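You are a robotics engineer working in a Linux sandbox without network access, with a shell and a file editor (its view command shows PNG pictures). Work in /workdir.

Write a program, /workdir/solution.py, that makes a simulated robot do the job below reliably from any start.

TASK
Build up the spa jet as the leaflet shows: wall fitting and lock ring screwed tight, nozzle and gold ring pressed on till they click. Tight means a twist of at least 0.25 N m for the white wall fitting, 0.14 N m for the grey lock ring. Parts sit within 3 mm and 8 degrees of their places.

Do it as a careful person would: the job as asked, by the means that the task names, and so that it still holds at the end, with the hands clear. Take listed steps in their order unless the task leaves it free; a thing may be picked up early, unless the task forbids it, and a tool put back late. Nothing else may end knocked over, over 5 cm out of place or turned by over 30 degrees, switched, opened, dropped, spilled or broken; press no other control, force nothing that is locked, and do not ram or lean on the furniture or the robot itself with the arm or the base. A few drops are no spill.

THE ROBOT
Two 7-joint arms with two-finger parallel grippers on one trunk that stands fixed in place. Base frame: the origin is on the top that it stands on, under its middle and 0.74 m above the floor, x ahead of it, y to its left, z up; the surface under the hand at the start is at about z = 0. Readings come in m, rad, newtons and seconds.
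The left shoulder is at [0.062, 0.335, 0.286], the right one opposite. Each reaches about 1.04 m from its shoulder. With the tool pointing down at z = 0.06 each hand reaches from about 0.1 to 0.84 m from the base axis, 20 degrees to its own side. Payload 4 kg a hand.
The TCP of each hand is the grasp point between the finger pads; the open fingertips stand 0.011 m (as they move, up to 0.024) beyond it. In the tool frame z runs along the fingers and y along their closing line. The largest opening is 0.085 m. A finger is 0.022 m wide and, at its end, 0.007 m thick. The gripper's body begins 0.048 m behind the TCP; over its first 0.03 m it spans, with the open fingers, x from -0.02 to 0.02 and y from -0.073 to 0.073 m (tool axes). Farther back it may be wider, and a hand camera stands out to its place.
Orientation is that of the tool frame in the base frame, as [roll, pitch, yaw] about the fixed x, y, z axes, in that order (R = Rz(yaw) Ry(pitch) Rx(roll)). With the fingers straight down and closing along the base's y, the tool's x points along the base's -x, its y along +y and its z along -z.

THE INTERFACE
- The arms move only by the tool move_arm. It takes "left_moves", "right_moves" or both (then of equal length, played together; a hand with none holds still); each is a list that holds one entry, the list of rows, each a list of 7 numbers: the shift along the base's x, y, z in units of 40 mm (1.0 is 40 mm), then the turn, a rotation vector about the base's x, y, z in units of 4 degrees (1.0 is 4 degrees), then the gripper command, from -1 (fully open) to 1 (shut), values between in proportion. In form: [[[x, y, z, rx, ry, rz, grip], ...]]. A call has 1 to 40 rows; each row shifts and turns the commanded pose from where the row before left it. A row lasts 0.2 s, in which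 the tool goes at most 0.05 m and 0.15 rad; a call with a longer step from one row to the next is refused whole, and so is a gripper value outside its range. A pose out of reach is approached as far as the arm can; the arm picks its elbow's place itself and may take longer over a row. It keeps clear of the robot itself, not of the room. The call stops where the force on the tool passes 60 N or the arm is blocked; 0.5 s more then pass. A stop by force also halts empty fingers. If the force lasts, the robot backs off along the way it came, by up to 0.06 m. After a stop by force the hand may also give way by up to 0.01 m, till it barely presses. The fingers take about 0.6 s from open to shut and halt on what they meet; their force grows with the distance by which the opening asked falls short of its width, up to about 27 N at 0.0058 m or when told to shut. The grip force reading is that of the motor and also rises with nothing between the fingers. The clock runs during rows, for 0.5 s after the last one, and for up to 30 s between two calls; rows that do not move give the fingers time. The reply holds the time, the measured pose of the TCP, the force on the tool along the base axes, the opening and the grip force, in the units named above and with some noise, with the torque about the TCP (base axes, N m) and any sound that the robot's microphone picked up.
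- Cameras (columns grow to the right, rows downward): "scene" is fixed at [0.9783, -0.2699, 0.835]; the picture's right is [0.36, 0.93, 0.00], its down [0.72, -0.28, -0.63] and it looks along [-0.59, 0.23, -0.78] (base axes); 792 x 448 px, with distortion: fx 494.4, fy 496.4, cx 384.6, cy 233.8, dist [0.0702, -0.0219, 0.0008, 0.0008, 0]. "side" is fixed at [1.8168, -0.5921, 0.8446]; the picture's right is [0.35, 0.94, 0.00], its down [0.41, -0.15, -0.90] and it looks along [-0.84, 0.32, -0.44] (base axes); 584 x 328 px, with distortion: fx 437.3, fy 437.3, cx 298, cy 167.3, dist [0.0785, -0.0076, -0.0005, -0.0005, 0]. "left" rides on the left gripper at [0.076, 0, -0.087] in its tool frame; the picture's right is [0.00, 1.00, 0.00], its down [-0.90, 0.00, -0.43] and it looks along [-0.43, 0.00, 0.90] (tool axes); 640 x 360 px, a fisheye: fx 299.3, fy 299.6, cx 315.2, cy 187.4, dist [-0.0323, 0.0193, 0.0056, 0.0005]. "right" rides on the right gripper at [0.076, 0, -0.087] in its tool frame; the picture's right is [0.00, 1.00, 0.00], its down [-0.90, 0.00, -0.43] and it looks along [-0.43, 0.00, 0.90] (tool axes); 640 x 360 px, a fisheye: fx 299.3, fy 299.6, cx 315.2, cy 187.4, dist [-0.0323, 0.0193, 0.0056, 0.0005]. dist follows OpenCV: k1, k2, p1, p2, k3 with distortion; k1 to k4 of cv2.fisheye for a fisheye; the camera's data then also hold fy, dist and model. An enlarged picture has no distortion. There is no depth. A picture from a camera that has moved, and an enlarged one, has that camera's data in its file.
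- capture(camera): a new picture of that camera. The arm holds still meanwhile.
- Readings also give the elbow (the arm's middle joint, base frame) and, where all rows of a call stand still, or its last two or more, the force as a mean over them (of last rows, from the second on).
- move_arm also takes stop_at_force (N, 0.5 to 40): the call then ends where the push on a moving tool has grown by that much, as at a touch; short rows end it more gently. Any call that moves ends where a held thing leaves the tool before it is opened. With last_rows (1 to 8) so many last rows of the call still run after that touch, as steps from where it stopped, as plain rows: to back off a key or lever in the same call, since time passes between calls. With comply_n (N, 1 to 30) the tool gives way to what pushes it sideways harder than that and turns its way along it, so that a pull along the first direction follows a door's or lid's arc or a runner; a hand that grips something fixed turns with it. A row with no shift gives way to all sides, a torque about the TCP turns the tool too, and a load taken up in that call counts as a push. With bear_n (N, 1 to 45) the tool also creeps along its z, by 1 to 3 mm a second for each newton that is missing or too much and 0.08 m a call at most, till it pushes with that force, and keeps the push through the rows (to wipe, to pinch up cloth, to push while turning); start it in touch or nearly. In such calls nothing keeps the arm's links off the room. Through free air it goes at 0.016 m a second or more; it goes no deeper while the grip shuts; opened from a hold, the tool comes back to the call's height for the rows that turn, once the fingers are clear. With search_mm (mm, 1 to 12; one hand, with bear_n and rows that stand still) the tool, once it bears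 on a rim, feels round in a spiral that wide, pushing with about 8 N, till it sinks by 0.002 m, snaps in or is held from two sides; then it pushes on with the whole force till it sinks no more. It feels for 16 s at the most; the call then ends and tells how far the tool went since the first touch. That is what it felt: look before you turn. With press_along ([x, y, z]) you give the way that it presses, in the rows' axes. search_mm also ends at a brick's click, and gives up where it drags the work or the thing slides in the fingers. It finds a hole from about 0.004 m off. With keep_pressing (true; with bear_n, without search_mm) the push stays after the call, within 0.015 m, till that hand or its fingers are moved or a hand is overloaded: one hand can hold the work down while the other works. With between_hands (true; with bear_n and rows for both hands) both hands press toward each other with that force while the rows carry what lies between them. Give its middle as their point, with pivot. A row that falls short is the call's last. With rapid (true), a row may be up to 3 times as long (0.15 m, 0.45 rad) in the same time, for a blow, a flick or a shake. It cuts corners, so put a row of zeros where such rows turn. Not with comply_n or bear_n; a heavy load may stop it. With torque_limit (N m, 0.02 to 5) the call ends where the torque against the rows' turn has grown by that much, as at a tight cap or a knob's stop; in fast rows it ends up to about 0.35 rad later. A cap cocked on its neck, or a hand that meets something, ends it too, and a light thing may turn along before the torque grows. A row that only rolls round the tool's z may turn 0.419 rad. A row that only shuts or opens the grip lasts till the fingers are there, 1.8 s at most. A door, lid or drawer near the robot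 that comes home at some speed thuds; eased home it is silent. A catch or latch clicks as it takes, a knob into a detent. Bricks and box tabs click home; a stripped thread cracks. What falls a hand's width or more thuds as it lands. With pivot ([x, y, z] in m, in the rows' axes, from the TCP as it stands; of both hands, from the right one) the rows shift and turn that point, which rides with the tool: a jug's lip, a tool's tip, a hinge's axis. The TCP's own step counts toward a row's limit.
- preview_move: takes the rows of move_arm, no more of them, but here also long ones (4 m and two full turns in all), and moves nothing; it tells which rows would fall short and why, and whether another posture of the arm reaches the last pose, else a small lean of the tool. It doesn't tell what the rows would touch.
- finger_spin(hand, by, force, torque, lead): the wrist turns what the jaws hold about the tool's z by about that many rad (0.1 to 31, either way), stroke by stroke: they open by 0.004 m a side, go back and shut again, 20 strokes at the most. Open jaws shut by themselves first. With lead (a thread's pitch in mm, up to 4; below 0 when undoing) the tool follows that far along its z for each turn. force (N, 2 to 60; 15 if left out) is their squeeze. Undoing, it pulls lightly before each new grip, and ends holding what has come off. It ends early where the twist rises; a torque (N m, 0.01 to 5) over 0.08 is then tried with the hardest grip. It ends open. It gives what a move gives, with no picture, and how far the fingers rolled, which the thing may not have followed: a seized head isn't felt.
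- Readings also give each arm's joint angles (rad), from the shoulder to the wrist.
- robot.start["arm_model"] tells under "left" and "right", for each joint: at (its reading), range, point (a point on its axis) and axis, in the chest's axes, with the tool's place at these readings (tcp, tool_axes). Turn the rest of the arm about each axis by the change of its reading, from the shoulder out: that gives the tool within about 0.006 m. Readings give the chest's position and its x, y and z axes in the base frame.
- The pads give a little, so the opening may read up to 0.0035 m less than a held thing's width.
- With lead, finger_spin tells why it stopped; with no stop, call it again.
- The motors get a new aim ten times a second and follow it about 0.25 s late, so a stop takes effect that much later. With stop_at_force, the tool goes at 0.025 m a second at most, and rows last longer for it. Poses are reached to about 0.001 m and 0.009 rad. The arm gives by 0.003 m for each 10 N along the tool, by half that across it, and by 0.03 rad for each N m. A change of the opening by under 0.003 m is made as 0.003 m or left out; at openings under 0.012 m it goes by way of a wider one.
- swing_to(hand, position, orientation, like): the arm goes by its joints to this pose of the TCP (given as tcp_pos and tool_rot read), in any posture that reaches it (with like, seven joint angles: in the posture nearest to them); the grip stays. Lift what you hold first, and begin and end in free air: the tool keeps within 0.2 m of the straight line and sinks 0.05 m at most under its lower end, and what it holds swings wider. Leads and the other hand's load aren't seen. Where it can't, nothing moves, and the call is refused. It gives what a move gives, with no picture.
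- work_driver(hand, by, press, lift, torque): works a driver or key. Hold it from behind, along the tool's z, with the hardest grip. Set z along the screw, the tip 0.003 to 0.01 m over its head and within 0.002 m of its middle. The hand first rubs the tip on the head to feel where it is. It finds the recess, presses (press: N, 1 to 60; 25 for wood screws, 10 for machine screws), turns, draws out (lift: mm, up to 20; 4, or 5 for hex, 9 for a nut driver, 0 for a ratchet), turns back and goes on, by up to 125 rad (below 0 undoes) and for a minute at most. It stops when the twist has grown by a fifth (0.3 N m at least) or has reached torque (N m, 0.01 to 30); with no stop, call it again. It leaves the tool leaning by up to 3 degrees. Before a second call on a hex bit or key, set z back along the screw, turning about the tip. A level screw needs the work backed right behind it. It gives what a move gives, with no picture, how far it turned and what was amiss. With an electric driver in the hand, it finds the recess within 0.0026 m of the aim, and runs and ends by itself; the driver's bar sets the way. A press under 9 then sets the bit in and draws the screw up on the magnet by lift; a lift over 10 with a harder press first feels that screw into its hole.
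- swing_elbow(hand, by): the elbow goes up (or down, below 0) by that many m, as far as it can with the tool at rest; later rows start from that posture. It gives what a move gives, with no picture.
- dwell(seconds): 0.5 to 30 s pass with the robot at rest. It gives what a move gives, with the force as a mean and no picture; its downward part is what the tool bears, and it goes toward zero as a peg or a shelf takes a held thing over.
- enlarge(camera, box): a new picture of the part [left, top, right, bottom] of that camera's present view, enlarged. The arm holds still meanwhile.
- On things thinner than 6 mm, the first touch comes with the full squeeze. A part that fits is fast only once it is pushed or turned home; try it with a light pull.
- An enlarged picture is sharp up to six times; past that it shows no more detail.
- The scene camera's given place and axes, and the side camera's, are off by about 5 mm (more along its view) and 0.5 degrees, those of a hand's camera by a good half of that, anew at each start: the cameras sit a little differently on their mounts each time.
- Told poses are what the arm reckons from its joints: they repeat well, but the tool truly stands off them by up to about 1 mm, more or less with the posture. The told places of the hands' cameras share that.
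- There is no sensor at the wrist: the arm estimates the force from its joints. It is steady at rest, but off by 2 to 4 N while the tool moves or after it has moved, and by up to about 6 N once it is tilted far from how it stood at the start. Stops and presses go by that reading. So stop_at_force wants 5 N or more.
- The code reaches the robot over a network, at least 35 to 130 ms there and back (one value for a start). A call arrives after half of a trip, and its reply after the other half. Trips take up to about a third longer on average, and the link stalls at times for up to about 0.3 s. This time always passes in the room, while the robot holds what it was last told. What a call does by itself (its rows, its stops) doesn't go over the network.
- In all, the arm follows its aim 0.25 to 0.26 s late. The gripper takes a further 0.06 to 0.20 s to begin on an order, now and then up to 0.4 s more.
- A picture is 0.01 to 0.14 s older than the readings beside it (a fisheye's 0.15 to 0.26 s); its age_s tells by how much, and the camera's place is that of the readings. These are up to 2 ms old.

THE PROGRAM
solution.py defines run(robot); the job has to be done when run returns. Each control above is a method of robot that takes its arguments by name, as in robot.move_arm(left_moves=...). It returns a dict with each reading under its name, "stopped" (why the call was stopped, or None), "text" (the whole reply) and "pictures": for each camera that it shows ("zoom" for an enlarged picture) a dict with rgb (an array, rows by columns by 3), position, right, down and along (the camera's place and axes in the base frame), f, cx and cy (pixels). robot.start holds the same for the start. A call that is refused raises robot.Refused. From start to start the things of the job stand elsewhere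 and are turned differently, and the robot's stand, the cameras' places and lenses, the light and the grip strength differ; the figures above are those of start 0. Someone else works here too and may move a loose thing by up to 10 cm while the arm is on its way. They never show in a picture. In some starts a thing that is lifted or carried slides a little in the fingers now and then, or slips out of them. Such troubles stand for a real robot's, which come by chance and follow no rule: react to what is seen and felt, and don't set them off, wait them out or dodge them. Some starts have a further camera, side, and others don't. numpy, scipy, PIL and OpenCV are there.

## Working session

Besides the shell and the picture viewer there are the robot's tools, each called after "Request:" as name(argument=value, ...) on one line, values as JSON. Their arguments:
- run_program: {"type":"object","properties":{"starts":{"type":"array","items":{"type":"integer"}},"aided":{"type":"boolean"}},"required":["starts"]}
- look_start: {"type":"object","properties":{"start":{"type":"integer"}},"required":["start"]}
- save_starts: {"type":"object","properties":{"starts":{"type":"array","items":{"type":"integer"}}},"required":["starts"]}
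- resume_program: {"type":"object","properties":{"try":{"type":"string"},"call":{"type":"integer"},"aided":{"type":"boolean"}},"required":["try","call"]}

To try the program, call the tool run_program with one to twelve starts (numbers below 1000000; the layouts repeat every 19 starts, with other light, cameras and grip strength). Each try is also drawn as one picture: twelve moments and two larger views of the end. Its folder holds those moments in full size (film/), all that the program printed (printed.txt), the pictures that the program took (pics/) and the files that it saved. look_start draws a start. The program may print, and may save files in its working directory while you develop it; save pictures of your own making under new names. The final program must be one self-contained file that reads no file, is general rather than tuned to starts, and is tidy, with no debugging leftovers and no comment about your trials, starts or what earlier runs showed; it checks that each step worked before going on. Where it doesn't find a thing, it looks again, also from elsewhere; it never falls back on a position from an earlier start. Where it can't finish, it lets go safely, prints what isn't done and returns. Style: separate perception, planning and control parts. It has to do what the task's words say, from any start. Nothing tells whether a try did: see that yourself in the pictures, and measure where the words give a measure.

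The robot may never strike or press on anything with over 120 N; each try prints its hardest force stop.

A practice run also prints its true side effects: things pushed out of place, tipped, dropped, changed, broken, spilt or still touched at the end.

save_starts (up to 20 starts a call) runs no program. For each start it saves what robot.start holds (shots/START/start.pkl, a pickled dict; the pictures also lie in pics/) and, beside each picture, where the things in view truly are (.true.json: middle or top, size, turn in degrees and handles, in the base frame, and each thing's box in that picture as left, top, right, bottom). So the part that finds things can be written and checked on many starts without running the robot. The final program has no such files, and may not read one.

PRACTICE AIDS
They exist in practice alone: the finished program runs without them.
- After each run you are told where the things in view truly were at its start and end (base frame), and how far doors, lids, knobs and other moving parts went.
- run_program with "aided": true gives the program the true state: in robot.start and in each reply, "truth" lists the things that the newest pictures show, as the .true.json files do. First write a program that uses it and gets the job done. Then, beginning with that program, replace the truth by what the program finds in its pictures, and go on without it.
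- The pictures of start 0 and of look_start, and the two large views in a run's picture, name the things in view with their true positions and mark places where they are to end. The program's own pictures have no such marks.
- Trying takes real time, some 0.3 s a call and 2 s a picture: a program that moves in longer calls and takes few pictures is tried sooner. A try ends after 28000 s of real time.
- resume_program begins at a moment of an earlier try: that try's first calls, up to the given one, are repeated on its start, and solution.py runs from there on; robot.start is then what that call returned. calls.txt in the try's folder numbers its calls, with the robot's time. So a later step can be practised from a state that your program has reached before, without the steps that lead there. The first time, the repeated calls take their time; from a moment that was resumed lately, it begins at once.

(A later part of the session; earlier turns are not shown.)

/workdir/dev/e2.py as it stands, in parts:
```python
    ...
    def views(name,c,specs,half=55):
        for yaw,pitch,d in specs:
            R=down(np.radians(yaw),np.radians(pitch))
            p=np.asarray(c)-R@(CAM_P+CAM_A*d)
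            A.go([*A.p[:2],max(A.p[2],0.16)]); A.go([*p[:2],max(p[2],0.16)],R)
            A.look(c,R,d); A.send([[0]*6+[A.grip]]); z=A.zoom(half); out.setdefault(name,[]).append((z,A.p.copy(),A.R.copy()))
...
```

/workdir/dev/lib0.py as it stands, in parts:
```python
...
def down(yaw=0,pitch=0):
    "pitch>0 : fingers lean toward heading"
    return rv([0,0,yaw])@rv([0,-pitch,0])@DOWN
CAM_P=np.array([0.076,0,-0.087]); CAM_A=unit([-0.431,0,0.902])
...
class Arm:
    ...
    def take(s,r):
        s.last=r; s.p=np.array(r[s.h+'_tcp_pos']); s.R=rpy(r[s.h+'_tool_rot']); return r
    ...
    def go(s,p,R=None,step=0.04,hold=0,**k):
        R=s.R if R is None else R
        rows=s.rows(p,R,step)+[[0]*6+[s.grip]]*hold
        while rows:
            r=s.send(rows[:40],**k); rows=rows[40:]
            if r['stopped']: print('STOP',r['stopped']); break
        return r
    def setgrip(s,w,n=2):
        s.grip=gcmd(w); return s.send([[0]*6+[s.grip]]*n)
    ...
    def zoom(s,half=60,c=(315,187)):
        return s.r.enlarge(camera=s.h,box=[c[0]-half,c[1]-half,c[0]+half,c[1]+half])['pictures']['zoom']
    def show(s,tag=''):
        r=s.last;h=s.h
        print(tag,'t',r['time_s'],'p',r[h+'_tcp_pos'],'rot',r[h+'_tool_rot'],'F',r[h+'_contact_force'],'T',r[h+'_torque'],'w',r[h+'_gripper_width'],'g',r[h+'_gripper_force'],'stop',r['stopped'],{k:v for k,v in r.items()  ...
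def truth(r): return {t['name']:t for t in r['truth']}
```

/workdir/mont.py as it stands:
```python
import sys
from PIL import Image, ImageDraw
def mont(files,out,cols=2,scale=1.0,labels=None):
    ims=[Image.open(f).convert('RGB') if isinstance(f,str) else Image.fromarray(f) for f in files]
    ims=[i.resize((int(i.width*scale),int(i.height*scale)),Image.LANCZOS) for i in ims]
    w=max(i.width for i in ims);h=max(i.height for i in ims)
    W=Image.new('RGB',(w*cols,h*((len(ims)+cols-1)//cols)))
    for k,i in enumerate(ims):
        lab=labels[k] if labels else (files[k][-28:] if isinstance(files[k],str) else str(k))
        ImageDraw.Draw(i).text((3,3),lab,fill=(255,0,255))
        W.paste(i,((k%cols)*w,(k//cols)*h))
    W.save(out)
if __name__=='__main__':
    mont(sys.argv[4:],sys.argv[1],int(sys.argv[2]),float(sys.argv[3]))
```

View /workdir/v/a.png

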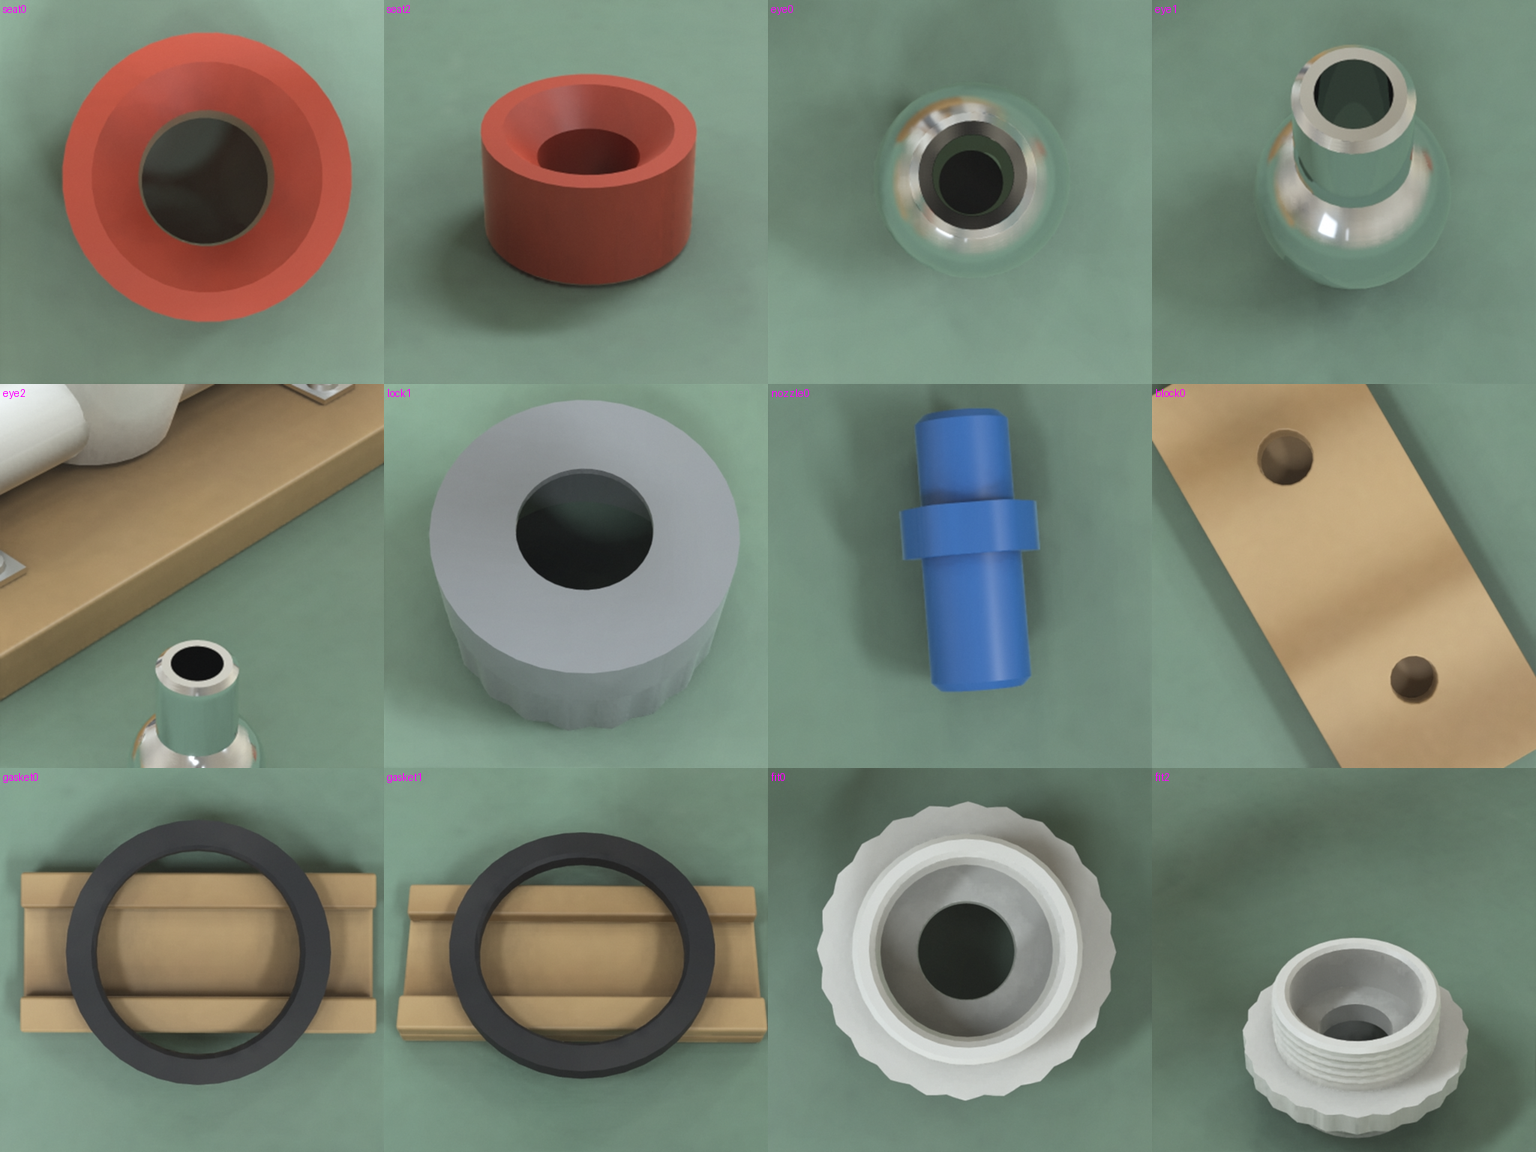

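```bash
cd /workdir; cat > dev/meas.py <<'EOF'
import pickle,sys,numpy as np,cv2
sys.path.insert(0,'/workdir')
from mont import mont
from scipy.spatial.transform import Rotation as Rot
from scipy.optimize import least_squares
from scipy.ndimage import map_coordinates
def cam(z,cal):
    A=np.array([z['right'],z['down'],z['along']]).T
    return z['position']+A@cal[:3], A@Rot.from_rotvec(cal[3:]).as_matrix()
def proj(z,P,cal):
    p,A=cam(z,cal); Q=(P-p)@A
    return np.stack([z['f']*Q[...,0]/Q[...,2]+z['cx'],z['f']*Q[...,1]/Q[...,2]+z['cy']],-1)
th=np.linspace(0,2*np.pi,120,endpoint=False)
def circ(x,y,r,h): return np.stack([x+r*np.cos(th),y+r*np.sin(th),h+0*th],-1)
def edges(z,uv,w):
    t=np.roll(uv,-1,0)-np.roll(uv,1,0); n=np.stack([t[:,1],-t[:,0]],1); n/=np.linalg.norm(n,axis=1)[:,None]
    s=np.arange(-w,w+.1,0.5); pts=uv[:,None]+n[:,None]*s[None,:,None]
    im=cv2.GaussianBlur(z['rgb'].astype(np.float32),(0,0),1.0)
    v=cv2.remap(im,pts[...,0].astype(np.float32),pts[...,1].astype(np.float32),cv2.INTER_LINEAR,borderMode=cv2.BORDER_REPLICATE)
    g=np.linalg.norm(np.gradient(v,axis=1),axis=2); k=g.argmax(1)
    return uv+n*s[k][:,None],n,g.max(1)>0.6
def rzmap(views,x,y,cal,rs,zs):
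    M=np.zeros((len(zs),len(rs)))
    for z in views:
        im=cv2.GaussianBlur(z['rgb'].astype(np.float32),(0,0),1.0)
        gx=cv2.Sobel(im,-1,1,0)/8; gy=cv2.Sobel(im,-1,0,1)/8
        for i,h in enumerate(zs):
            P=np.stack([circ(x,y,r,h) for r in rs]); uv=proj(z,P,cal).astype(np.float32)
            t=np.roll(uv,-1,1)-np.roll(uv,1,1); t/=np.linalg.norm(t,axis=2,keepdims=True)
            a=cv2.remap(gx,uv[...,0],uv[...,1],cv2.INTER_LINEAR);b=cv2.remap(gy,uv[...,0],uv[...,1],cv2.INTER_LINEAR)
            g=np.linalg.norm(a*t[...,1:2]-b*t[...,0:1],axis=2)
            M[i]+=np.minimum(g,4).mean(1)
    return M/len(views)
def peaks(M,rs,zs,n=8):
    mx=cv2.dilate(M,np.ones((15,7))); I=np.argwhere(M==mx); I=sorted(I,key=lambda i:-M[tuple(i)])[:n]
    return [(round(rs[j]*1e3,1),round(zs[i]*1e3,1),round(M[i,j],2)) for i,j in I]
if __name__=='__main__':
    o=pickle.load(open('runs/004_start0/views.pkl','rb'))
    V={k:[v[0] for v in vs] for k,vs in o.items()}
    # name: x,y,r,z, views
    G={'body':[0.46,-0.016,0.029,0.082],'seat':[0.501,-0.16,0.016,0.018],'lock':[0.631,0.025,0.0245,0.029],'gasket':[0.157,-0.121,0.029,0.013]}
    use={'body':[0,1,2,3,4],'seat':[0,1,2],'lock':[1,2],'gasket':[0,1]}
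    x=np.r_[np.zeros(6),np.ravel(list(G.values()))]
    for w in (25,15,8,4,3):
        obs=[]
        for k,n in enumerate(G):
            for i in use[n]:
                obs.append((k,V[n][i],*edges(V[n][i],proj(V[n][i],circ(*x[6+4*k:10+4*k]),x[:6]),w)))
        def res(x):
            return np.concatenate([(((proj(z,circ(*x[6+4*k:10+4*k]),x[:6])-e)*n).sum(1))[ok] for k,z,e,n,ok in obs]+[x[:3]/0.003*3,x[3:6]/0.006*3,(x[[13,17,21]]-[0.018,0.029,0.013])/0.0003*5])
        s=least_squares(res,x,loss='cauchy',f_scale=w/4,x_scale=0.001); x=s.x
        print(w,np.median(abs(s.fun)),np.round(x*1e3,1).tolist())
    cal=x[:6]; np.save('dev/cal0.npy',cal)
    rs=np.arange(0.003,0.032,0.0001)
    for k,(n,zs) in enumerate([('body',np.arange(0.04,0.095,0.0002)),('seat',np.arange(0,0.022,0.0002)),('lock',np.arange(0,0.033,0.0002)),('gasket',np.arange(0,0.02,0.0002))]):
        print(n,peaks(rzmap([V[n][i] for i in use[n]],*x[6+4*k:8+4*k],cal,rs,zs),rs,zs,10))
EOF
python3 dev/meas.py | sed 's/np.float64//g'
```

```text
25 2.2598225167840273 [-1.6, 0.9, 2.6, 6.4, -0.1, -6.3, 460.8, -16.6, 27.6, 82.1, 501.9, -163.1, 15.8, 18.0, 632.9, 23.5, 24.8, 29.8, 159.3, -119.9, 29.4, 10.8]
15 1.4580747176345696 [-1.6, 0.5, 0.9, 2.4, -0.8, -7.6, 460.5, -16.6, 27.4, 83.5, 502.2, -163.4, 16.1, 18.4, 633.0, 23.4, 25.0, 30.5, 159.4, -119.5, 29.5, 11.4]
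8 1.0571622710855904 [-1.6, 0.1, 0.3, 0.2, -0.6, -6.0, 460.4, -16.5, 27.4, 83.8, 502.2, -163.3, 16.1, 18.6, 632.9, 23.3, 25.0, 30.8, 159.4, -119.5, 29.4, 12.3]
4 0.6372450990340427 [-1.6, -0.2, 0.3, -0.9, -0.1, -4.0, 460.4, -16.6, 27.3, 83.7, 502.0, -163.3, 16.1, 18.6, 632.7, 23.1, 25.0, 30.9, 159.4, -119.6, 29.3, 12.5]
3 0.5172247116266981 [-1.5, -0.4, 0.2, -1.2, -0.1, -3.5, 460.2, -16.6, 27.3, 83.8, 501.9, -163.1, 16.1, 18.5, 632.5, 23.2, 25.0, 30.8, 159.3, -119.8, 29.3, 12.5]
body [((15.7), (82.4), (1.88)), ((15.9), (87.2), (1.81)), ((14.7), (80.0), (1.81)), ((3.0), (52.2), (1.76)), ((10.6), (75.0), (1.73)), ((12.4), (83.8), (1.7)), ((12.5), (86.8), (1.69)), ((3.4), (40.4), (1.69)), ((4.6), (43.8), (1.68)), ((26.4), (85.0), (1.67))]
seat [((16.2), (18.6), (4.0)), ((7.8), (13.6), (3.63)), ((12.9), (18.6), (3.61)), ((7.7), (0.8), (2.07)), ((16.8), (11.6), (2.06)), ((7.6), (5.2), (2.02)), ((8.1), (7.2), (2.0)), ((7.3), (21.8), (1.96)), ((13.1), (16.2), (1.94)), ((7.7), (2.6), (1.86))]
lock [((11.2), (30.4), (4.0)), ((11.0), (30.6), (4.0)), ((11.1), (30.6), (4.0)), ((11.2), (30.6), (4.0)), ((11.3), (30.6), (4.0)), ((10.9), (30.8), (4.0)), ((11.0), (30.8), (4.0)), ((11.1), (30.8), (4.0)), ((11.2), (30.8), (4.0)), ((11.3), (30.8), (4.0))]
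gasket [((29.4), (12.4), (3.86)), ((22.7), (9.2), (3.8)), ((22.8), (11.6), (3.48)), ((23.5), (13.4), (2.93)), ((24.1), (9.4), (2.78)), ((24.7), (4.8), (2.64)), ((31.1), (0.8), (2.55)), ((22.9), (18.4), (2.52)), ((18.5), (7.2), (2.51)), ((25.2), (0.4), (2.47))]
```

```bash
cd /workdir; cat > dev/geo.py <<'EOF'
import pickle,sys,numpy as np,cv2
from scipy.spatial.transform import Rotation as Rot
def projc(z,P):
    A=np.array([z['right'],z['down'],z['along']]).T; Q=(np.asarray(P,float)-z['position'])@A
    x,y=Q[...,0]/Q[...,2],Q[...,1]/Q[...,2]; fy=z.get('fy',z['f'])
    if z.get('model')=='fisheye':
        r=np.hypot(Q[...,0],Q[...,1]); t=np.arctan2(r,Q[...,2]); k=z['dist']; d=t*(1+k[0]*t**2+k[1]*t**4+k[2]*t**6+k[3]*t**8)
        x,y=Q[...,0]/r*d,Q[...,1]/r*d
    elif 'dist' in z:
        k=z['dist']; r2=x*x+y*y; s=1+k[0]*r2+k[1]*r2*r2; x,y=x*s,y*s
    return np.stack([z['f']*x+z['cx'],fy*y+z['cy']],-1)
def plane(z,o,ex,ey,nx,ny,res,grid=None):
    u,v=np.meshgrid(np.arange(nx),np.arange(ny))
    P=np.array(o)+res*(u[...,None]*np.array(ex)+v[...,None]*np.array(ey))
    uv=projc(z,P).astype(np.float32); im=cv2.remap(z['rgb'],uv[...,0],uv[...,1],cv2.INTER_LINEAR)
    if grid:
        g=int(round(grid/res)); im[::g]=im[::g]//2+np.uint8([127,0,127]); im[:,::g]=im[:,::g]//2+np.uint8([127,0,127])
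    return im
def st(s): return pickle.load(open(f'/workdir/shots/{s}/start.pkl','rb'))
EOF
python3 - <<'EOF'
import sys; sys.path[:0]=['/workdir','/workdir/dev']
from geo import *; from mont import mont
ims=[];lab=[]
for s,c in ((9,'scene'),(17,'scene'),(18,'scene'),(10,'scene')):
    ims.append(plane(st(s)['pictures'][c],[1.4,0.8,0],[0,-1,0],[-1,0,0],400,400,0.004,0.1)); lab.append(f'{s} top-left (1.4,0.8)')
for s,c in ((10,'scene'),(10,'side'),(18,'scene'),(6,'side')):
    ims.append(plane(st(s)['pictures'][c],[-0.6,0,1.4],[1,0,0],[0,0,-1],400,400,0.004,0.1)); lab.append(f'{s} xz top-left (-0.6,1.4)')
mont(ims,'v/a.png',4,1,lab)
EOF
```

```text
(no output)
```

View /workdir/v/a.png

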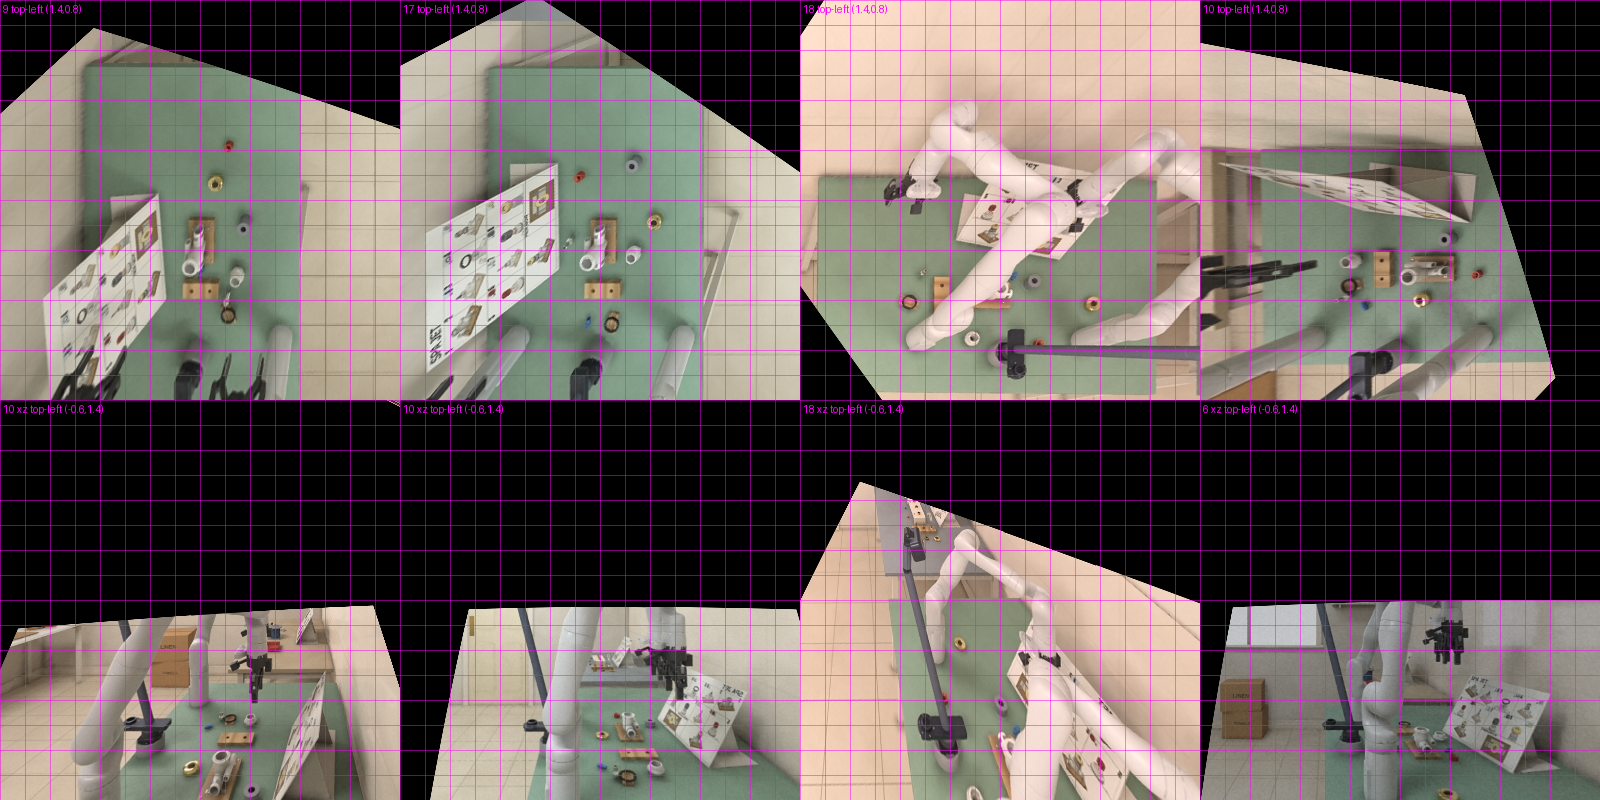

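Request:
save_starts(starts=[19,20,28,35,38,39,47,54,1000,5001,77777,123456])

```text
shots/19: start.pkl, pics/000_scene.true.json, pics/000_right.true.json, pics/000_left.true.json, pics/000_side.true.json
shots/20: start.pkl, pics/000_scene.true.json, pics/000_right.true.json, pics/000_left.true.json, pics/000_side.true.json
shots/28: start.pkl, pics/000_scene.true.json, pics/000_right.true.json, pics/000_left.true.json, pics/000_side.true.json
shots/35: start.pkl, pics/000_scene.true.json, pics/000_right.true.json, pics/000_left.true.json, pics/000_side.true.json
shots/38: start.pkl, pics/000_scene.true.json, pics/000_right.true.json, pics/000_left.true.json, pics/000_side.true.json
shots/39: start.pkl, pics/000_scene.true.json, pics/000_right.true.json, pics/000_left.true.json, pics/000_side.true.json
shots/47: start.pkl, pics/000_scene.true.json, pics/000_right.true.json, pics/000_left.true.json, pics/000_side.true.json
shots/54: start.pkl, pics/000_scene.true.json, pics/000_right.true.json, pics/000_left.true.json, pics/000_side.true.json
shots/1000: start.pkl, pics/000_scene.true.json, pics/000_right.true.json, pics/000_left.true.json, pics/000_side.true.json
shots/5001: start.pkl, pics/000_scene.true.json, pics/000_right.true.json, pics/000_left.true.json, pics/000_side.true.json
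shots/77777: start.pkl, pics/000_scene.true.json, pics/000_right.true.json, pics/000_left.true.json, pics/000_side.true.json
shots/123456: start.pkl, pics/000_scene.true.json, pics/000_right.true.json, pics/000_left.true.json, pics/000_side.true.json
```

```bash
cd /workdir; python3 - <<'EOF'
import json,glob,pickle,numpy as np
for s in [0,19,38,1,20,39,9,28,47,16,35,54,1000,5001,77777,123456]:
    T={}
    for f in glob.glob(f'shots/{s}/pics/*.true.json'):
        for t in json.load(open(f))['things']: T[t['name']]=t
    st=pickle.load(open(f'shots/{s}/start.pkl','rb'))
    p=st['pictures']
    print(s,s%19,p['scene']['position'],st['left_tcp_pos'],list(p),p['left']['f'],p['left']['rgb'].shape,[T[n]['centre'][:2]+[T[n]['tilt']] for n in ('jet parts block','blue nozzle','silver eyeball','red ball seat')])
    m=st['arm_model']['left']
EOF
python3 mont.py v/a.png 4 0.55 shots/{19,20,28,35,38,39,47,54,1000,5001,77777,123456}/pics/000_left.png
```

```text
0 0 [ 0.9783 -0.2699  0.835 ] [0.3631, 0.0984, 0.349] ['scene', 'right', 'left', 'side'] 299.3 (360, 640, 3) [[0.26, -0.016, 0], [0.396, 0.126, 90], [0.382, -0.119, 0], [0.501, -0.16, 0]]
19 0 [ 1.036  -0.4198  0.7098] [0.3567, 0.1165, 0.3778] ['scene', 'right', 'left', 'side'] 299.3 (360, 640, 3) [[0.26, -0.016, 0], [0.396, 0.126, 90], [0.382, -0.119, 0], [0.501, -0.16, 0]]
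38 0 [ 1.0912 -0.3436  0.686 ] [0.44, 0.1306, 0.3308] ['scene', 'right', 'left', 'side'] 299.3 (360, 640, 3) [[0.26, -0.016, 0], [0.396, 0.126, 90], [0.382, -0.119, 0], [0.501, -0.16, 0]]
1 1 [-0.2338 -0.4075  0.8527] [0.4387, 0.3215, 0.3314] ['scene', 'right', 'left', 'side'] 299.3 (360, 640, 3) [[0.284, 0.19, 0], [0.462, 0.298, 90], [0.241, -0.136, 0], [0.396, 0.116, 0]]
20 1 [-0.3817 -0.4929  1.1735] [0.4049, 0.2182, 0.3195] ['scene', 'right', 'left', 'side'] 299.3 (360, 640, 3) [[0.284, 0.19, 0], [0.462, 0.299, 90], [0.241, -0.136, 0], [0.396, 0.117, 0]]
39 1 [-0.2782 -0.3284  0.8748] [0.3779, 0.2618, 0.3432] ['scene', 'right', 'left', 'side'] 299.3 (360, 640, 3) [[0.284, 0.19, 0], [0.462, 0.298, 90], [0.241, -0.136, 0], [0.396, 0.116, 0]]
9 9 [ 1.7908 -0.5759  1.0184] [0.5379, 0.078, 0.3127] ['scene', 'right', 'left', 'side'] 299.3 (360, 640, 3) [[0.26, -0.016, 0], [0.332, -0.017, 90], [0.229, -0.12, 103], [0.825, -0.123, 0]]
28 9 [ 1.0859 -0.3468  0.7688] [0.4588, 0.0319, 0.3834] ['scene', 'right', 'left', 'side'] 299.3 (360, 640, 3) [[0.26, -0.016, 0], [0.332, -0.017, 90], [0.229, -0.12, 103], [0.825, -0.123, 0]]
47 9 [ 1.2955 -0.7765  0.8139] [0.5431, 0.0231, 0.3272] ['scene', 'right', 'left', 'side'] 299.3 (360, 640, 3) [[0.26, -0.016, 0], [0.332, -0.017, 90], [0.229, -0.12, 103], [0.825, -0.123, 0]]
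16 16 [ 1.3696 -0.3448  0.6706] [0.4409, 0.1299, 0.3304] ['scene', 'right', 'left', 'side'] 299.3 (360, 640, 3) [[0.41, -0.016, 0], [0.623, 0.071, 90], [0.299, -0.178, 0], [0.978, 0.06, 0]]
35 16 [ 1.181  -0.3529  0.8816] [0.4477, 0.1042, 0.2776] ['scene', 'right', 'left', 'side'] 299.3 (360, 640, 3) [[0.41, -0.016, 0], [0.623, 0.071, 90], [0.299, -0.178, 0], [0.978, 0.06, 0]]
54 16 [ 1.1829 -0.29    0.896 ] [0.4381, 0.1405, 0.2939] ['scene', 'right', 'left', 'side'] 299.3 (360, 640, 3) [[0.41, -0.016, 0], [0.623, 0.071, 90], [0.299, -0.178, 0], [0.978, 0.06, 0]]
1000 12 [ 1.052  -0.3743  0.745 ] [0.4304, 0.1616, 0.3517] ['scene', 'right', 'left', 'side'] 299.3 (360, 640, 3) [[0.31, -0.016, 0], [0.198, -0.23, 90], [0.362, -0.124, 0], [0.798, -0.011, 0]]
5001 4 [ 1.0469 -0.4248  0.8964] [0.5405, 0.0572, 0.2999] ['scene', 'right', 'left', 'side'] 299.3 (360, 640, 3) [[0.31, -0.016, 0], [0.582, -0.131, 90], [0.395, -0.14, 0], [0.871, -0.02, 0]]
77777 10 [-0.1211  0.4648  0.7662] [0.4447, 0.3129, 0.2768] ['scene', 'right', 'left', 'side'] 299.3 (360, 640, 3) [[0.334, 0.04, 0], [0.188, 0.118, 90], [0.228, 0.172, 0], [0.31, -0.324, 0]]
123456 13 [-0.1393  0.3186  0.9171] [0.3572, 0.2897, 0.3766] ['scene', 'right', 'left', 'side'] 299.3 (360, 640, 3) [[0.334, 0.14, 0], [0.441, -0.089, 90], [0.214, 0.08, 0], [0.375, -0.389, 0]]
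```

View /workdir/v/a.png

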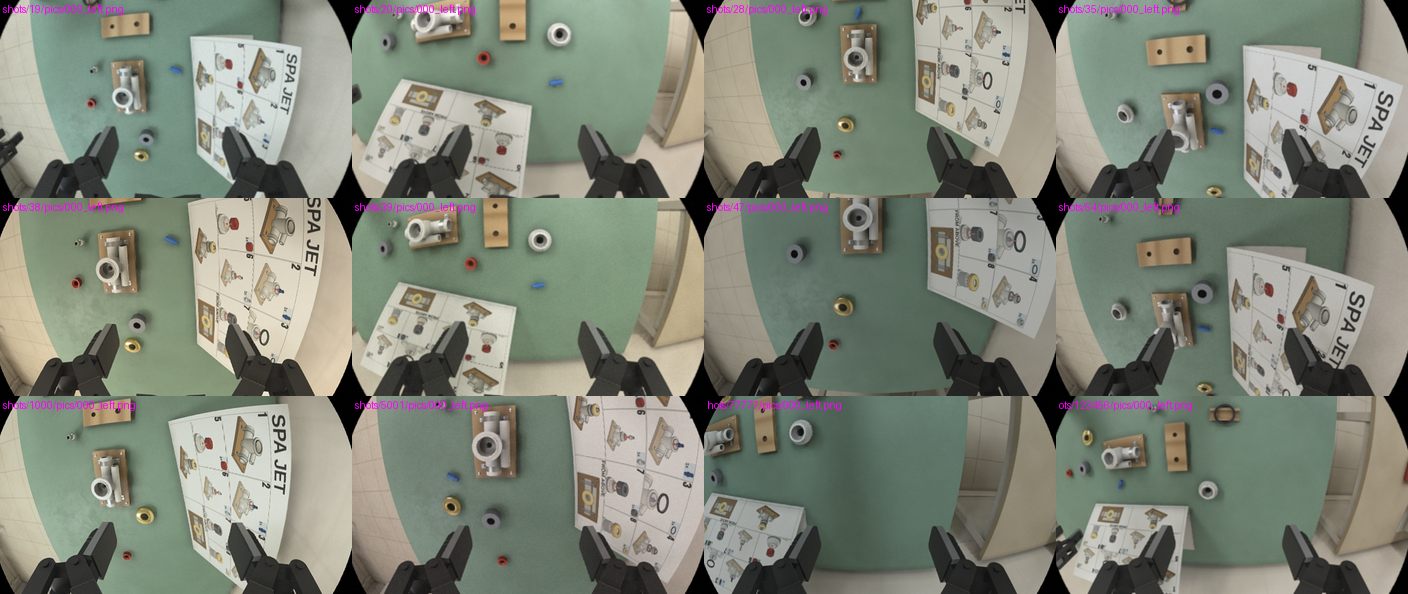

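```bash
cd /workdir; cat > dev/kin0.py <<'EOF'
class Kin:
    def __init__(s,start,hand):
        m=start['arm_model'][hand]; o=np.array(start['chest position']); C=np.array(start['chest axes']).T
        s.at=np.array(m['at']); s.lo,s.hi=np.array(m['range']).T
        s.pt=np.array(m['point'])@C.T+o; s.ax=np.array(m['axis'])@C.T; s.ax/=np.linalg.norm(s.ax,axis=1)[:,None]
        s.tcp=C@m['tcp']+o; s.Rt=Rot.from_matrix(C@np.array(m['tool_axes']).T).as_matrix()
        s.K=np.array([np.cross(np.eye(3),a) for a in s.ax]); s.K2=s.K@s.K
    def fk(s,q):
        q=np.atleast_2d(q)-s.at; n=len(q); R=np.tile(np.eye(3),(n,1,1)); t=np.zeros((n,3)); P=[];A=[]
        for i in range(7):
            P.append(R@s.pt[i]+t); A.append(R@s.ax[i])
            R=R@(np.eye(3)+np.sin(q[:,i])[:,None,None]*s.K[i]+(1-np.cos(q[:,i]))[:,None,None]*s.K2[i])
            t=P[-1]-R@s.pt[i]
        return R@s.tcp+t,R@s.Rt,np.stack(P,1),np.stack(A,1)
    def ik(s,p,R,q,it=40,margin=0.1):
        q=np.array(np.atleast_2d(q),float)
        for k in range(it):
            t,Rt,P,A=s.fk(q); e=np.c_[p-t,0.3*Rot.from_matrix(R@Rt.transpose(0,2,1)).as_rotvec()]
            J=np.concatenate([np.cross(A,t[:,None]-P),0.3*A],2)
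            dq=(J@np.linalg.solve(J.transpose(0,2,1)@J+1e-3*np.eye(6),e[...,None]))[...,0]
            dq*=np.minimum(1,0.5/(abs(dq).max(1)+1e-9))[:,None]
            q=np.clip(q+dq,s.lo+margin,s.hi-margin)
        return q,np.linalg.norm(e,axis=1)
    def best(s,p,R,q0):
        rng=np.random.default_rng(0); seeds=rng.uniform(s.lo,s.hi,(150,7)); seeds[:,0]*=0.5; seeds[:,1]=abs(seeds[:,1])*0.7; seeds[:,2]*=0.4
        q,e=s.ik(p,R,seeds); _,_,P,_=s.fk(q)
        c=-3*P[:,3,2]+0.1*abs(q-q0).sum(1)+100*(e>1e-3)+5*np.maximum(0,0.4-np.minimum(q-s.lo,s.hi-q)).sum(1)
        return q[c.argmin()] if c.min()<50 else None
def swing(A,K,p,R):
    q0=np.array(A.last[A.h+'_joint angles']); q=K.best(np.array(p),R,q0)
    if q is None: print('no ik',p); return False
    t=A.last['time_s']; t0=time.time()
    try: r=A.take(A.r.swing_to(hand=A.h,position=[float(v) for v in p],orientation=Rot.from_matrix(R).as_euler('xyz').tolist(),like=q.tolist()))
    except A.r.Refused as e: print('refused',e,np.round(q0,2),np.round(q,2)); return False
    print('swing dq %.2f dt %.1f real %.1f'%(abs(q-q0).max(),r['time_s']-t,time.time()-t0),'qerr',np.round(np.array(r[A.h+'_joint angles'])-q,2),'perr',np.round(A.p-p,4),'fkerr',np.round(K.fk(r[A.h+'_joint angles'])[0][0]-A.p,4),r['stopped'])
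    return True
EOF
cat > dev/e3.py <<'EOF'
def run(robot):
    T=truth(robot.start); L=Arm(robot,'left'); A=Arm(robot,'right'); KL=Kin(robot.start,'left'); KA=Kin(robot.start,'right')
    out={}
    swing(L,KL,[0.45,0.2,0.42],down(-np.pi/2,np.radians(64.5)))
    A.show(); L.show()
    for yaw,w in ((0,0.085),(-90,0.085),(-90,0.05),(-90,0.012)):
        swing(A,KA,[0.45,-0.2,0.35],down(np.radians(yaw))); A.setgrip(w,4)
        out.setdefault('grip',[]).append((L.zoom(120),A.p.copy(),A.R.copy()))
    A.setgrip(0.085)
    swing(L,KL,[0.3,0.33,0.6],down(0))
    def views(A,K,name,c,specs,half=55):
        for yaw,pitch,d in specs:
            R=down(np.radians(yaw),np.radians(pitch))
            p=np.asarray(c)-R@(CAM_P+CAM_A*d)
            if not swing(A,K,[*p[:2],max(p[2],0.22)],R): continue
            A.go(p,R,hold=2); z=A.zoom(half); out.setdefault(name,[]).append((z,A.p.copy(),A.R.copy()))
            A.go([*p[:2],max(p[2],0.22)],R)
    specs=[(0,0,0.2),(-90,0,0.2),(-180,0,0.2),(90,0,0.2),(90,-25,0.19),(0,-25,0.19),(0,0,0.3),(0,25,0.22),(0,0,0.15)]
    views(A,KA,'bodyR',[0.46,-0.016,0.08],specs,66)
    views(A,KA,'gold',T['gold face ring']['centre'],[(0,0,0.2),(0,30,0.22),(-90,0,0.2)],55)
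    views(A,KA,'fit',T['white wall fitting']['centre'],[(90,0,0.2),(90,-25,0.2),(135,30,0.24),(-90,0,0.2)],55)
    views(A,KA,'eye',T['silver eyeball']['centre'],[(0,0,0.2),(0,35,0.24),(90,40,0.24)],40)
    views(A,KA,'block',T['jet parts block']['centre'],[(0,0,0.2),(90,0,0.25)],110)
    swing(A,KA,[0.3,-0.33,0.6],down(0))
    views(L,KL,'bodyL',[0.46,-0.016,0.08],[(-y,p,d) for y,p,d in specs],66)
    pickle.dump(out,open('views.pkl','wb'))
EOF
cat dev/lib0.py dev/kin0.py dev/e3.py > solution.py
```

```text
(no output)
```

Request:
run_program(starts=[0], aided=true)

```text
start 0: the program ran to its end; ended at 260 s after 117 calls; force stops 0; side effects: none; picture: runs/006_start0/film.png
truly, at the start (base frame, m): black gasket middle [0.157, -0.121, 0.011], turned 10.0 degrees; red ball seat middle [0.501, -0.16, 0.009], turned -139.0 degrees; silver eyeball middle [0.382, -0.119, 0.021], turned 43.0 degrees; blue nozzle middle [0.396, 0.126, 0.009], turned -115.0 degrees; white wall fitting middle [0.156, 0.074, 0.018], turned -98.0 degrees; grey lock ring middle [0.631, 0.025, 0.015], turned 102.0 degrees; gold face ring middle [0.726, -0.006, 0.009], turned 83.0 degrees; spa jet leaflet middle [0.498, 0.283, 0.133], turned 6.0 degrees; jet parts block middle [0.26, -0.016, 0.008], turned 0.0 degrees
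truly, at the end (base frame, m): black gasket middle [0.157, -0.121, 0.011], turned 10.0 degrees; red ball seat middle [0.501, -0.16, 0.009], turned -139.0 degrees; silver eyeball middle [0.382, -0.119, 0.021], turned 43.0 degrees; blue nozzle middle [0.396, 0.126, 0.009], turned -115.0 degrees; white wall fitting middle [0.156, 0.074, 0.018], turned -98.0 degrees; grey lock ring middle [0.631, 0.025, 0.015], turned 102.0 degrees; gold face ring middle [0.726, -0.006, 0.009], turned 83.0 degrees; jet parts block middle [0.26, -0.016, 0.008], turned 0.0 degrees; gasket rest middle [0.157, -0.121, 0.004], turned 10.0 degrees; spa jet leaflet middle [0.498, 0.283, 0.133], turned 6.0 degrees
  0.0002] None
swing dq 5.36 dt 16.2 real 4.9 qerr [-0.02 -0.   -0.03 -0.    0.01  0.   -0.01] perr [-0.0002 -0.0001 -0.0001] fkerr [ 0.0004  0.0003 -0.0002] None
swing dq 1.74 dt 5.9 real 2.0 qerr [-0.04 -0.   -0.05 -0.    0.01 -0.01 -0.01] perr [-0.      0.0002 -0.0005] fkerr [0.0002 0.0002 0.0001] None
swing dq 1.32 dt 4.6 real 1.5 qerr [-0.03  0.   -0.05 -0.    0.02 -0.   -0.02] perr [-0.0002  0.0002 -0.0005] fkerr [ 0.0003  0.0001 -0.0003] None
swing dq 2.31 dt 7.4 real 2.5 qerr [-0.08  0.   -0.1  -0.    0.03 -0.   -0.03] perr [ 0.      0.     -0.0003] fkerr [0.0005 0.0001 0.0001] None
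swing dq 1.49 dt 5.1 real 1.9 qerr [ 0.08 -0.    0.08 -0.   -0.01  0.    0.  ] perr [ 0.     -0.0001 -0.0003] fkerr [ 0.0003 -0.0001  0.0004] None
swing dq 1.78 dt 6.0 real 1.8 qerr [-0.04  0.01 -0.04 -0.    0.01 -0.01 -0.01] perr [-0.0002 -0.0003 -0.0002] fkerr [ 0.0002 -0.      0.0005] None
swing dq 2.90 dt 9.2 real 3.0 qerr [-0.01  0.   -0.02 -0.    0.01  0.   -0.02] perr [-0.0002  0.0004 -0.0001] fkerr [ 0.     -0.0003 -0.    ] None
swing dq 4.64 dt 14.2 real 4.4 qerr [ 0.04 -0.    0.05  0.   -0.01  0.    0.01] perr [ 0.0001 -0.0001 -0.0003] fkerr [0.0002 0.0001 0.0004] None
no ik [0.3, -0.33, 0.6]
swing dq 3.04 dt 197.3 real 3.1 qerr [-0.02  0.01 -0.04 -0.    0.02  0.01 -0.02] perr [ 0.0003  0.0004 -0.0001] fkerr [-0.0007 -0.001   0.0001] None
swing dq 1.52 dt 5.3 real 1.9 qerr [ 0.    0.    0.   -0.   -0.    0.01  0.  ] perr [-0.0002 -0.0003 -0.0001] fkerr [-0.0002  0.0001  0.0001] None
swing dq 1.53 dt 5.2 real 1.4 qerr [ 0.    0.    0.01 -0.   -0.01  0.    0.  ] perr [ 0.0003 -0.0004  0.    ] fkerr [0.0005 0.0004 0.0002] None
swing dq 1.57 dt 5.3 real 1.7 qerr [ 0.02 -0.    0.02  0.01 -0.01 -0.01  0.01] perr [-0.0004  0.0006 -0.0003] fkerr [-0.0001 -0.0003 -0.    ] None
refused it found no way there; nothing moved [ 0.64  0.57 -0.09  1.36  0.06  1.21 -2.31] [ 1.04  0.93  0.4   0.79 -0.    1.76 -2.31]
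swing dq 4.81 dt 14.9 real 4.5 qerr [-0.01  0.01 -0.05 -0.01  0.04  0.   -0.02] perr [-0.0002 -0.0001 -0.0003] fkerr [ 0.0005 -0.0001  0.0003] None
swing dq 0.70 dt 2.7 real 0.9 qerr [-0.01  0.   -0.01 -0.    0.   -0.    0.  ] perr [ 0.0003 -0.0002 -0.0001] fkerr [ 0.0006  0.0005 -0.0001] None
refused it found no way there; nothing moved [ 0.67  0.47 -0.19  1.39  0.1   1.28  2.28] [ 0.89  0.36 -0.2   1.83  0.62  0.84  1.68]
swing dq 0.14 dt 1.5 real 0.5 qerr [-0.01  0.   -0.01 -0.    0.    0.    0.  ] perr [0.0004 0.0005 0.0001] fkerr [-0.0001 -0.     -0.0005] None
```

```bash
cd /workdir; head -24 runs/006_start0/printed.txt | cut -c1-200; python3 - <<'EOF'
import sys; sys.path[:0]=['/workdir','/workdir/dev']
from geo import *; from mont import mont
o=pickle.load(open('runs/006_start0/views.pkl','rb'))
ims=[]
for i,(z,p,R) in enumerate(o['grip']):
    ex=R[:,0] if i==0 else R[:,1]
    ims.append(plane(z,p-0.1*ex-0.16*R[:,2],ex,R[:,2],400,400,0.0005,0.02))
mont(ims,'v/a.png',4,1)
EOF
```

```text
swing dq 3.49 dt 9.0 real 2.7 qerr [ 0.13 -0.03 -0.   -0.02  0.1  -0.01  0.35] perr [-0.0279 -0.0358 -0.0141] fkerr [ 0.0001 -0.0007  0.0003] stopped (left hand): the arm was blocked (forearm on somet
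 t 0.0 p [0.4739, -0.2662, 0.2982] rot [-3.142, 0.0, 3.14] F [0.0, 0.0, 0.0] T [0.0, 0.0, 0.0] w 0.0852 g 0.1 stop None {}
 t 9.0 p [0.4221, 0.1642, 0.4059] rot [2.613, 0.911, 0.782] F [-6.2, 1.4, -1.9] T [-0.73, -0.45, 0.8] w 0.0852 g 0.1 stop stopped (left hand): the arm was blocked (forearm on something outside); the c
swing dq 0.22 dt 10.5 real 0.7 qerr [ 0.   -0.    0.01  0.   -0.   -0.   -0.  ] perr [-0.0001  0.0006  0.0002] fkerr [ 0.     -0.0007 -0.0003] None
swing dq 1.45 dt 5.1 real 1.6 qerr [ 0.01 -0.01  0.02  0.   -0.01 -0.01  0.01] perr [ 0.0002 -0.0001 -0.0003] fkerr [-0.0001  0.0005  0.0001] None
swing dq 0.04 dt 1.0 real 0.3 qerr [-0.02  0.01 -0.04  0.    0.01  0.   -0.01] perr [ 0.0002 -0.0001 -0.0002] fkerr [-0.0006  0.0002 -0.    ] None
swing dq 0.04 dt 1.0 real 0.3 qerr [-0. -0.  0.  0. -0. -0. -0.] perr [ 0.0002  0.0001 -0.0002] fkerr [-0.0002  0.0002 -0.0002] None
no ik [0.3, 0.33, 0.6]
swing dq 1.19 dt 4.2 real 1.4 qerr [-0.01  0.   -0.02 -0.    0.02  0.01 -0.02] perr [-0.0003  0.0005  0.0005] fkerr [-0.0003  0.0006  0.0004] None
swing dq 1.55 dt 5.3 real 1.9 qerr [ 0.01  0.    0.02 -0.   -0.01  0.    0.01] perr [ 0.      0.0004 -0.0004] fkerr [-0.0003 -0.     -0.0004] None
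swing dq 1.53 dt 5.2 real 1.8 qerr [-0.  0. -0. -0. -0. -0.  0.] perr [-0.0001 -0.0004  0.    ] fkerr [0.0005 0.0001 0.0001] None
swing dq 1.56 dt 5.4 real 1.6 qerr [ 0.02 -0.01  0.02  0.   -0.01 -0.    0.01] perr [-0.0003  0.0002 -0.0002] fkerr [-0.     -0.0004  0.0003] None
refused it found no way there; nothing moved [ 0.39  0.57 -0.42  1.43  0.24  1.2  -2.41] [ 0.93  0.84  0.14  0.94  0.19  1.68 -2.4 ]
swing dq 4.90 dt 15.1 real 4.6 qerr [-0.01 -0.   -0.02  0.    0.01 -0.01 -0.01] perr [ 0.0002 -0.0003  0.0003] fkerr [0.0004 0.0001 0.0004] None
swing dq 0.67 dt 2.5 real 0.9 qerr [-0.01  0.   -0.01 -0.    0.    0.   -0.  ] perr [0.0001 0.0001 0.    ] fkerr [ 0.0004 -0.0003  0.    ] None
swing dq 0.62 dt 2.7 real 0.9 qerr [-0.   -0.   -0.01  0.    0.01 -0.   -0.01] perr [-0.0004 -0.0003  0.    ] fkerr [-0.0002  0.0004 -0.0003] None
swing dq 0.74 dt 3.0 real 1.1 qerr [-0. -0. -0. -0.  0.  0. -0.] perr [0.0001 0.0001 0.0003] fkerr [ 0.0011 -0.0006  0.0004] None
no ik [np.float64(0.7157726184588508), np.float64(-0.006), 0.22]
swing dq 0.45 dt 2.2 real 0.7 qerr [ 0.01  0.    0.02  0.   -0.02 -0.01  0.02] perr [ 0.0003 -0.0003 -0.0011] fkerr [-0.0008  0.0006 -0.0006] None
no ik [np.float64(0.726), np.float64(0.004227381541149244), 0.22]
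swing dq 1.36 dt 4.4 real 1.5 qerr [ 0.   -0.01  0.01  0.   -0.   -0.    0.  ] perr [-0.0004 -0.0002  0.0003] fkerr [-0.0004  0.0002  0.0002] None
swing dq 5.36 dt 16.2 real 4.9 qerr [-0.02 -0.   -0.03 -0.    0.01  0.   -0.01] perr [-0.0002 -0.0001 -0.0001] fkerr [ 0.0004  0.0003 -0.0002] None
swing dq 1.74 dt 5.9 real 2.0 qerr [-0.04 -0.   -0.05 -0.    0.01 -0.01 -0.01] perr [-0.      0.0002 -0.0005] fkerr [0.0002 0.0002 0.0001] None
swing dq 1.32 dt 4.6 real 1.5 qerr [-0.03  0.   -0.05 -0.    0.02 -0.   -0.02] perr [-0.0002  0.0002 -0.0005] fkerr [ 0.0003  0.0001 -0.0003] None
```

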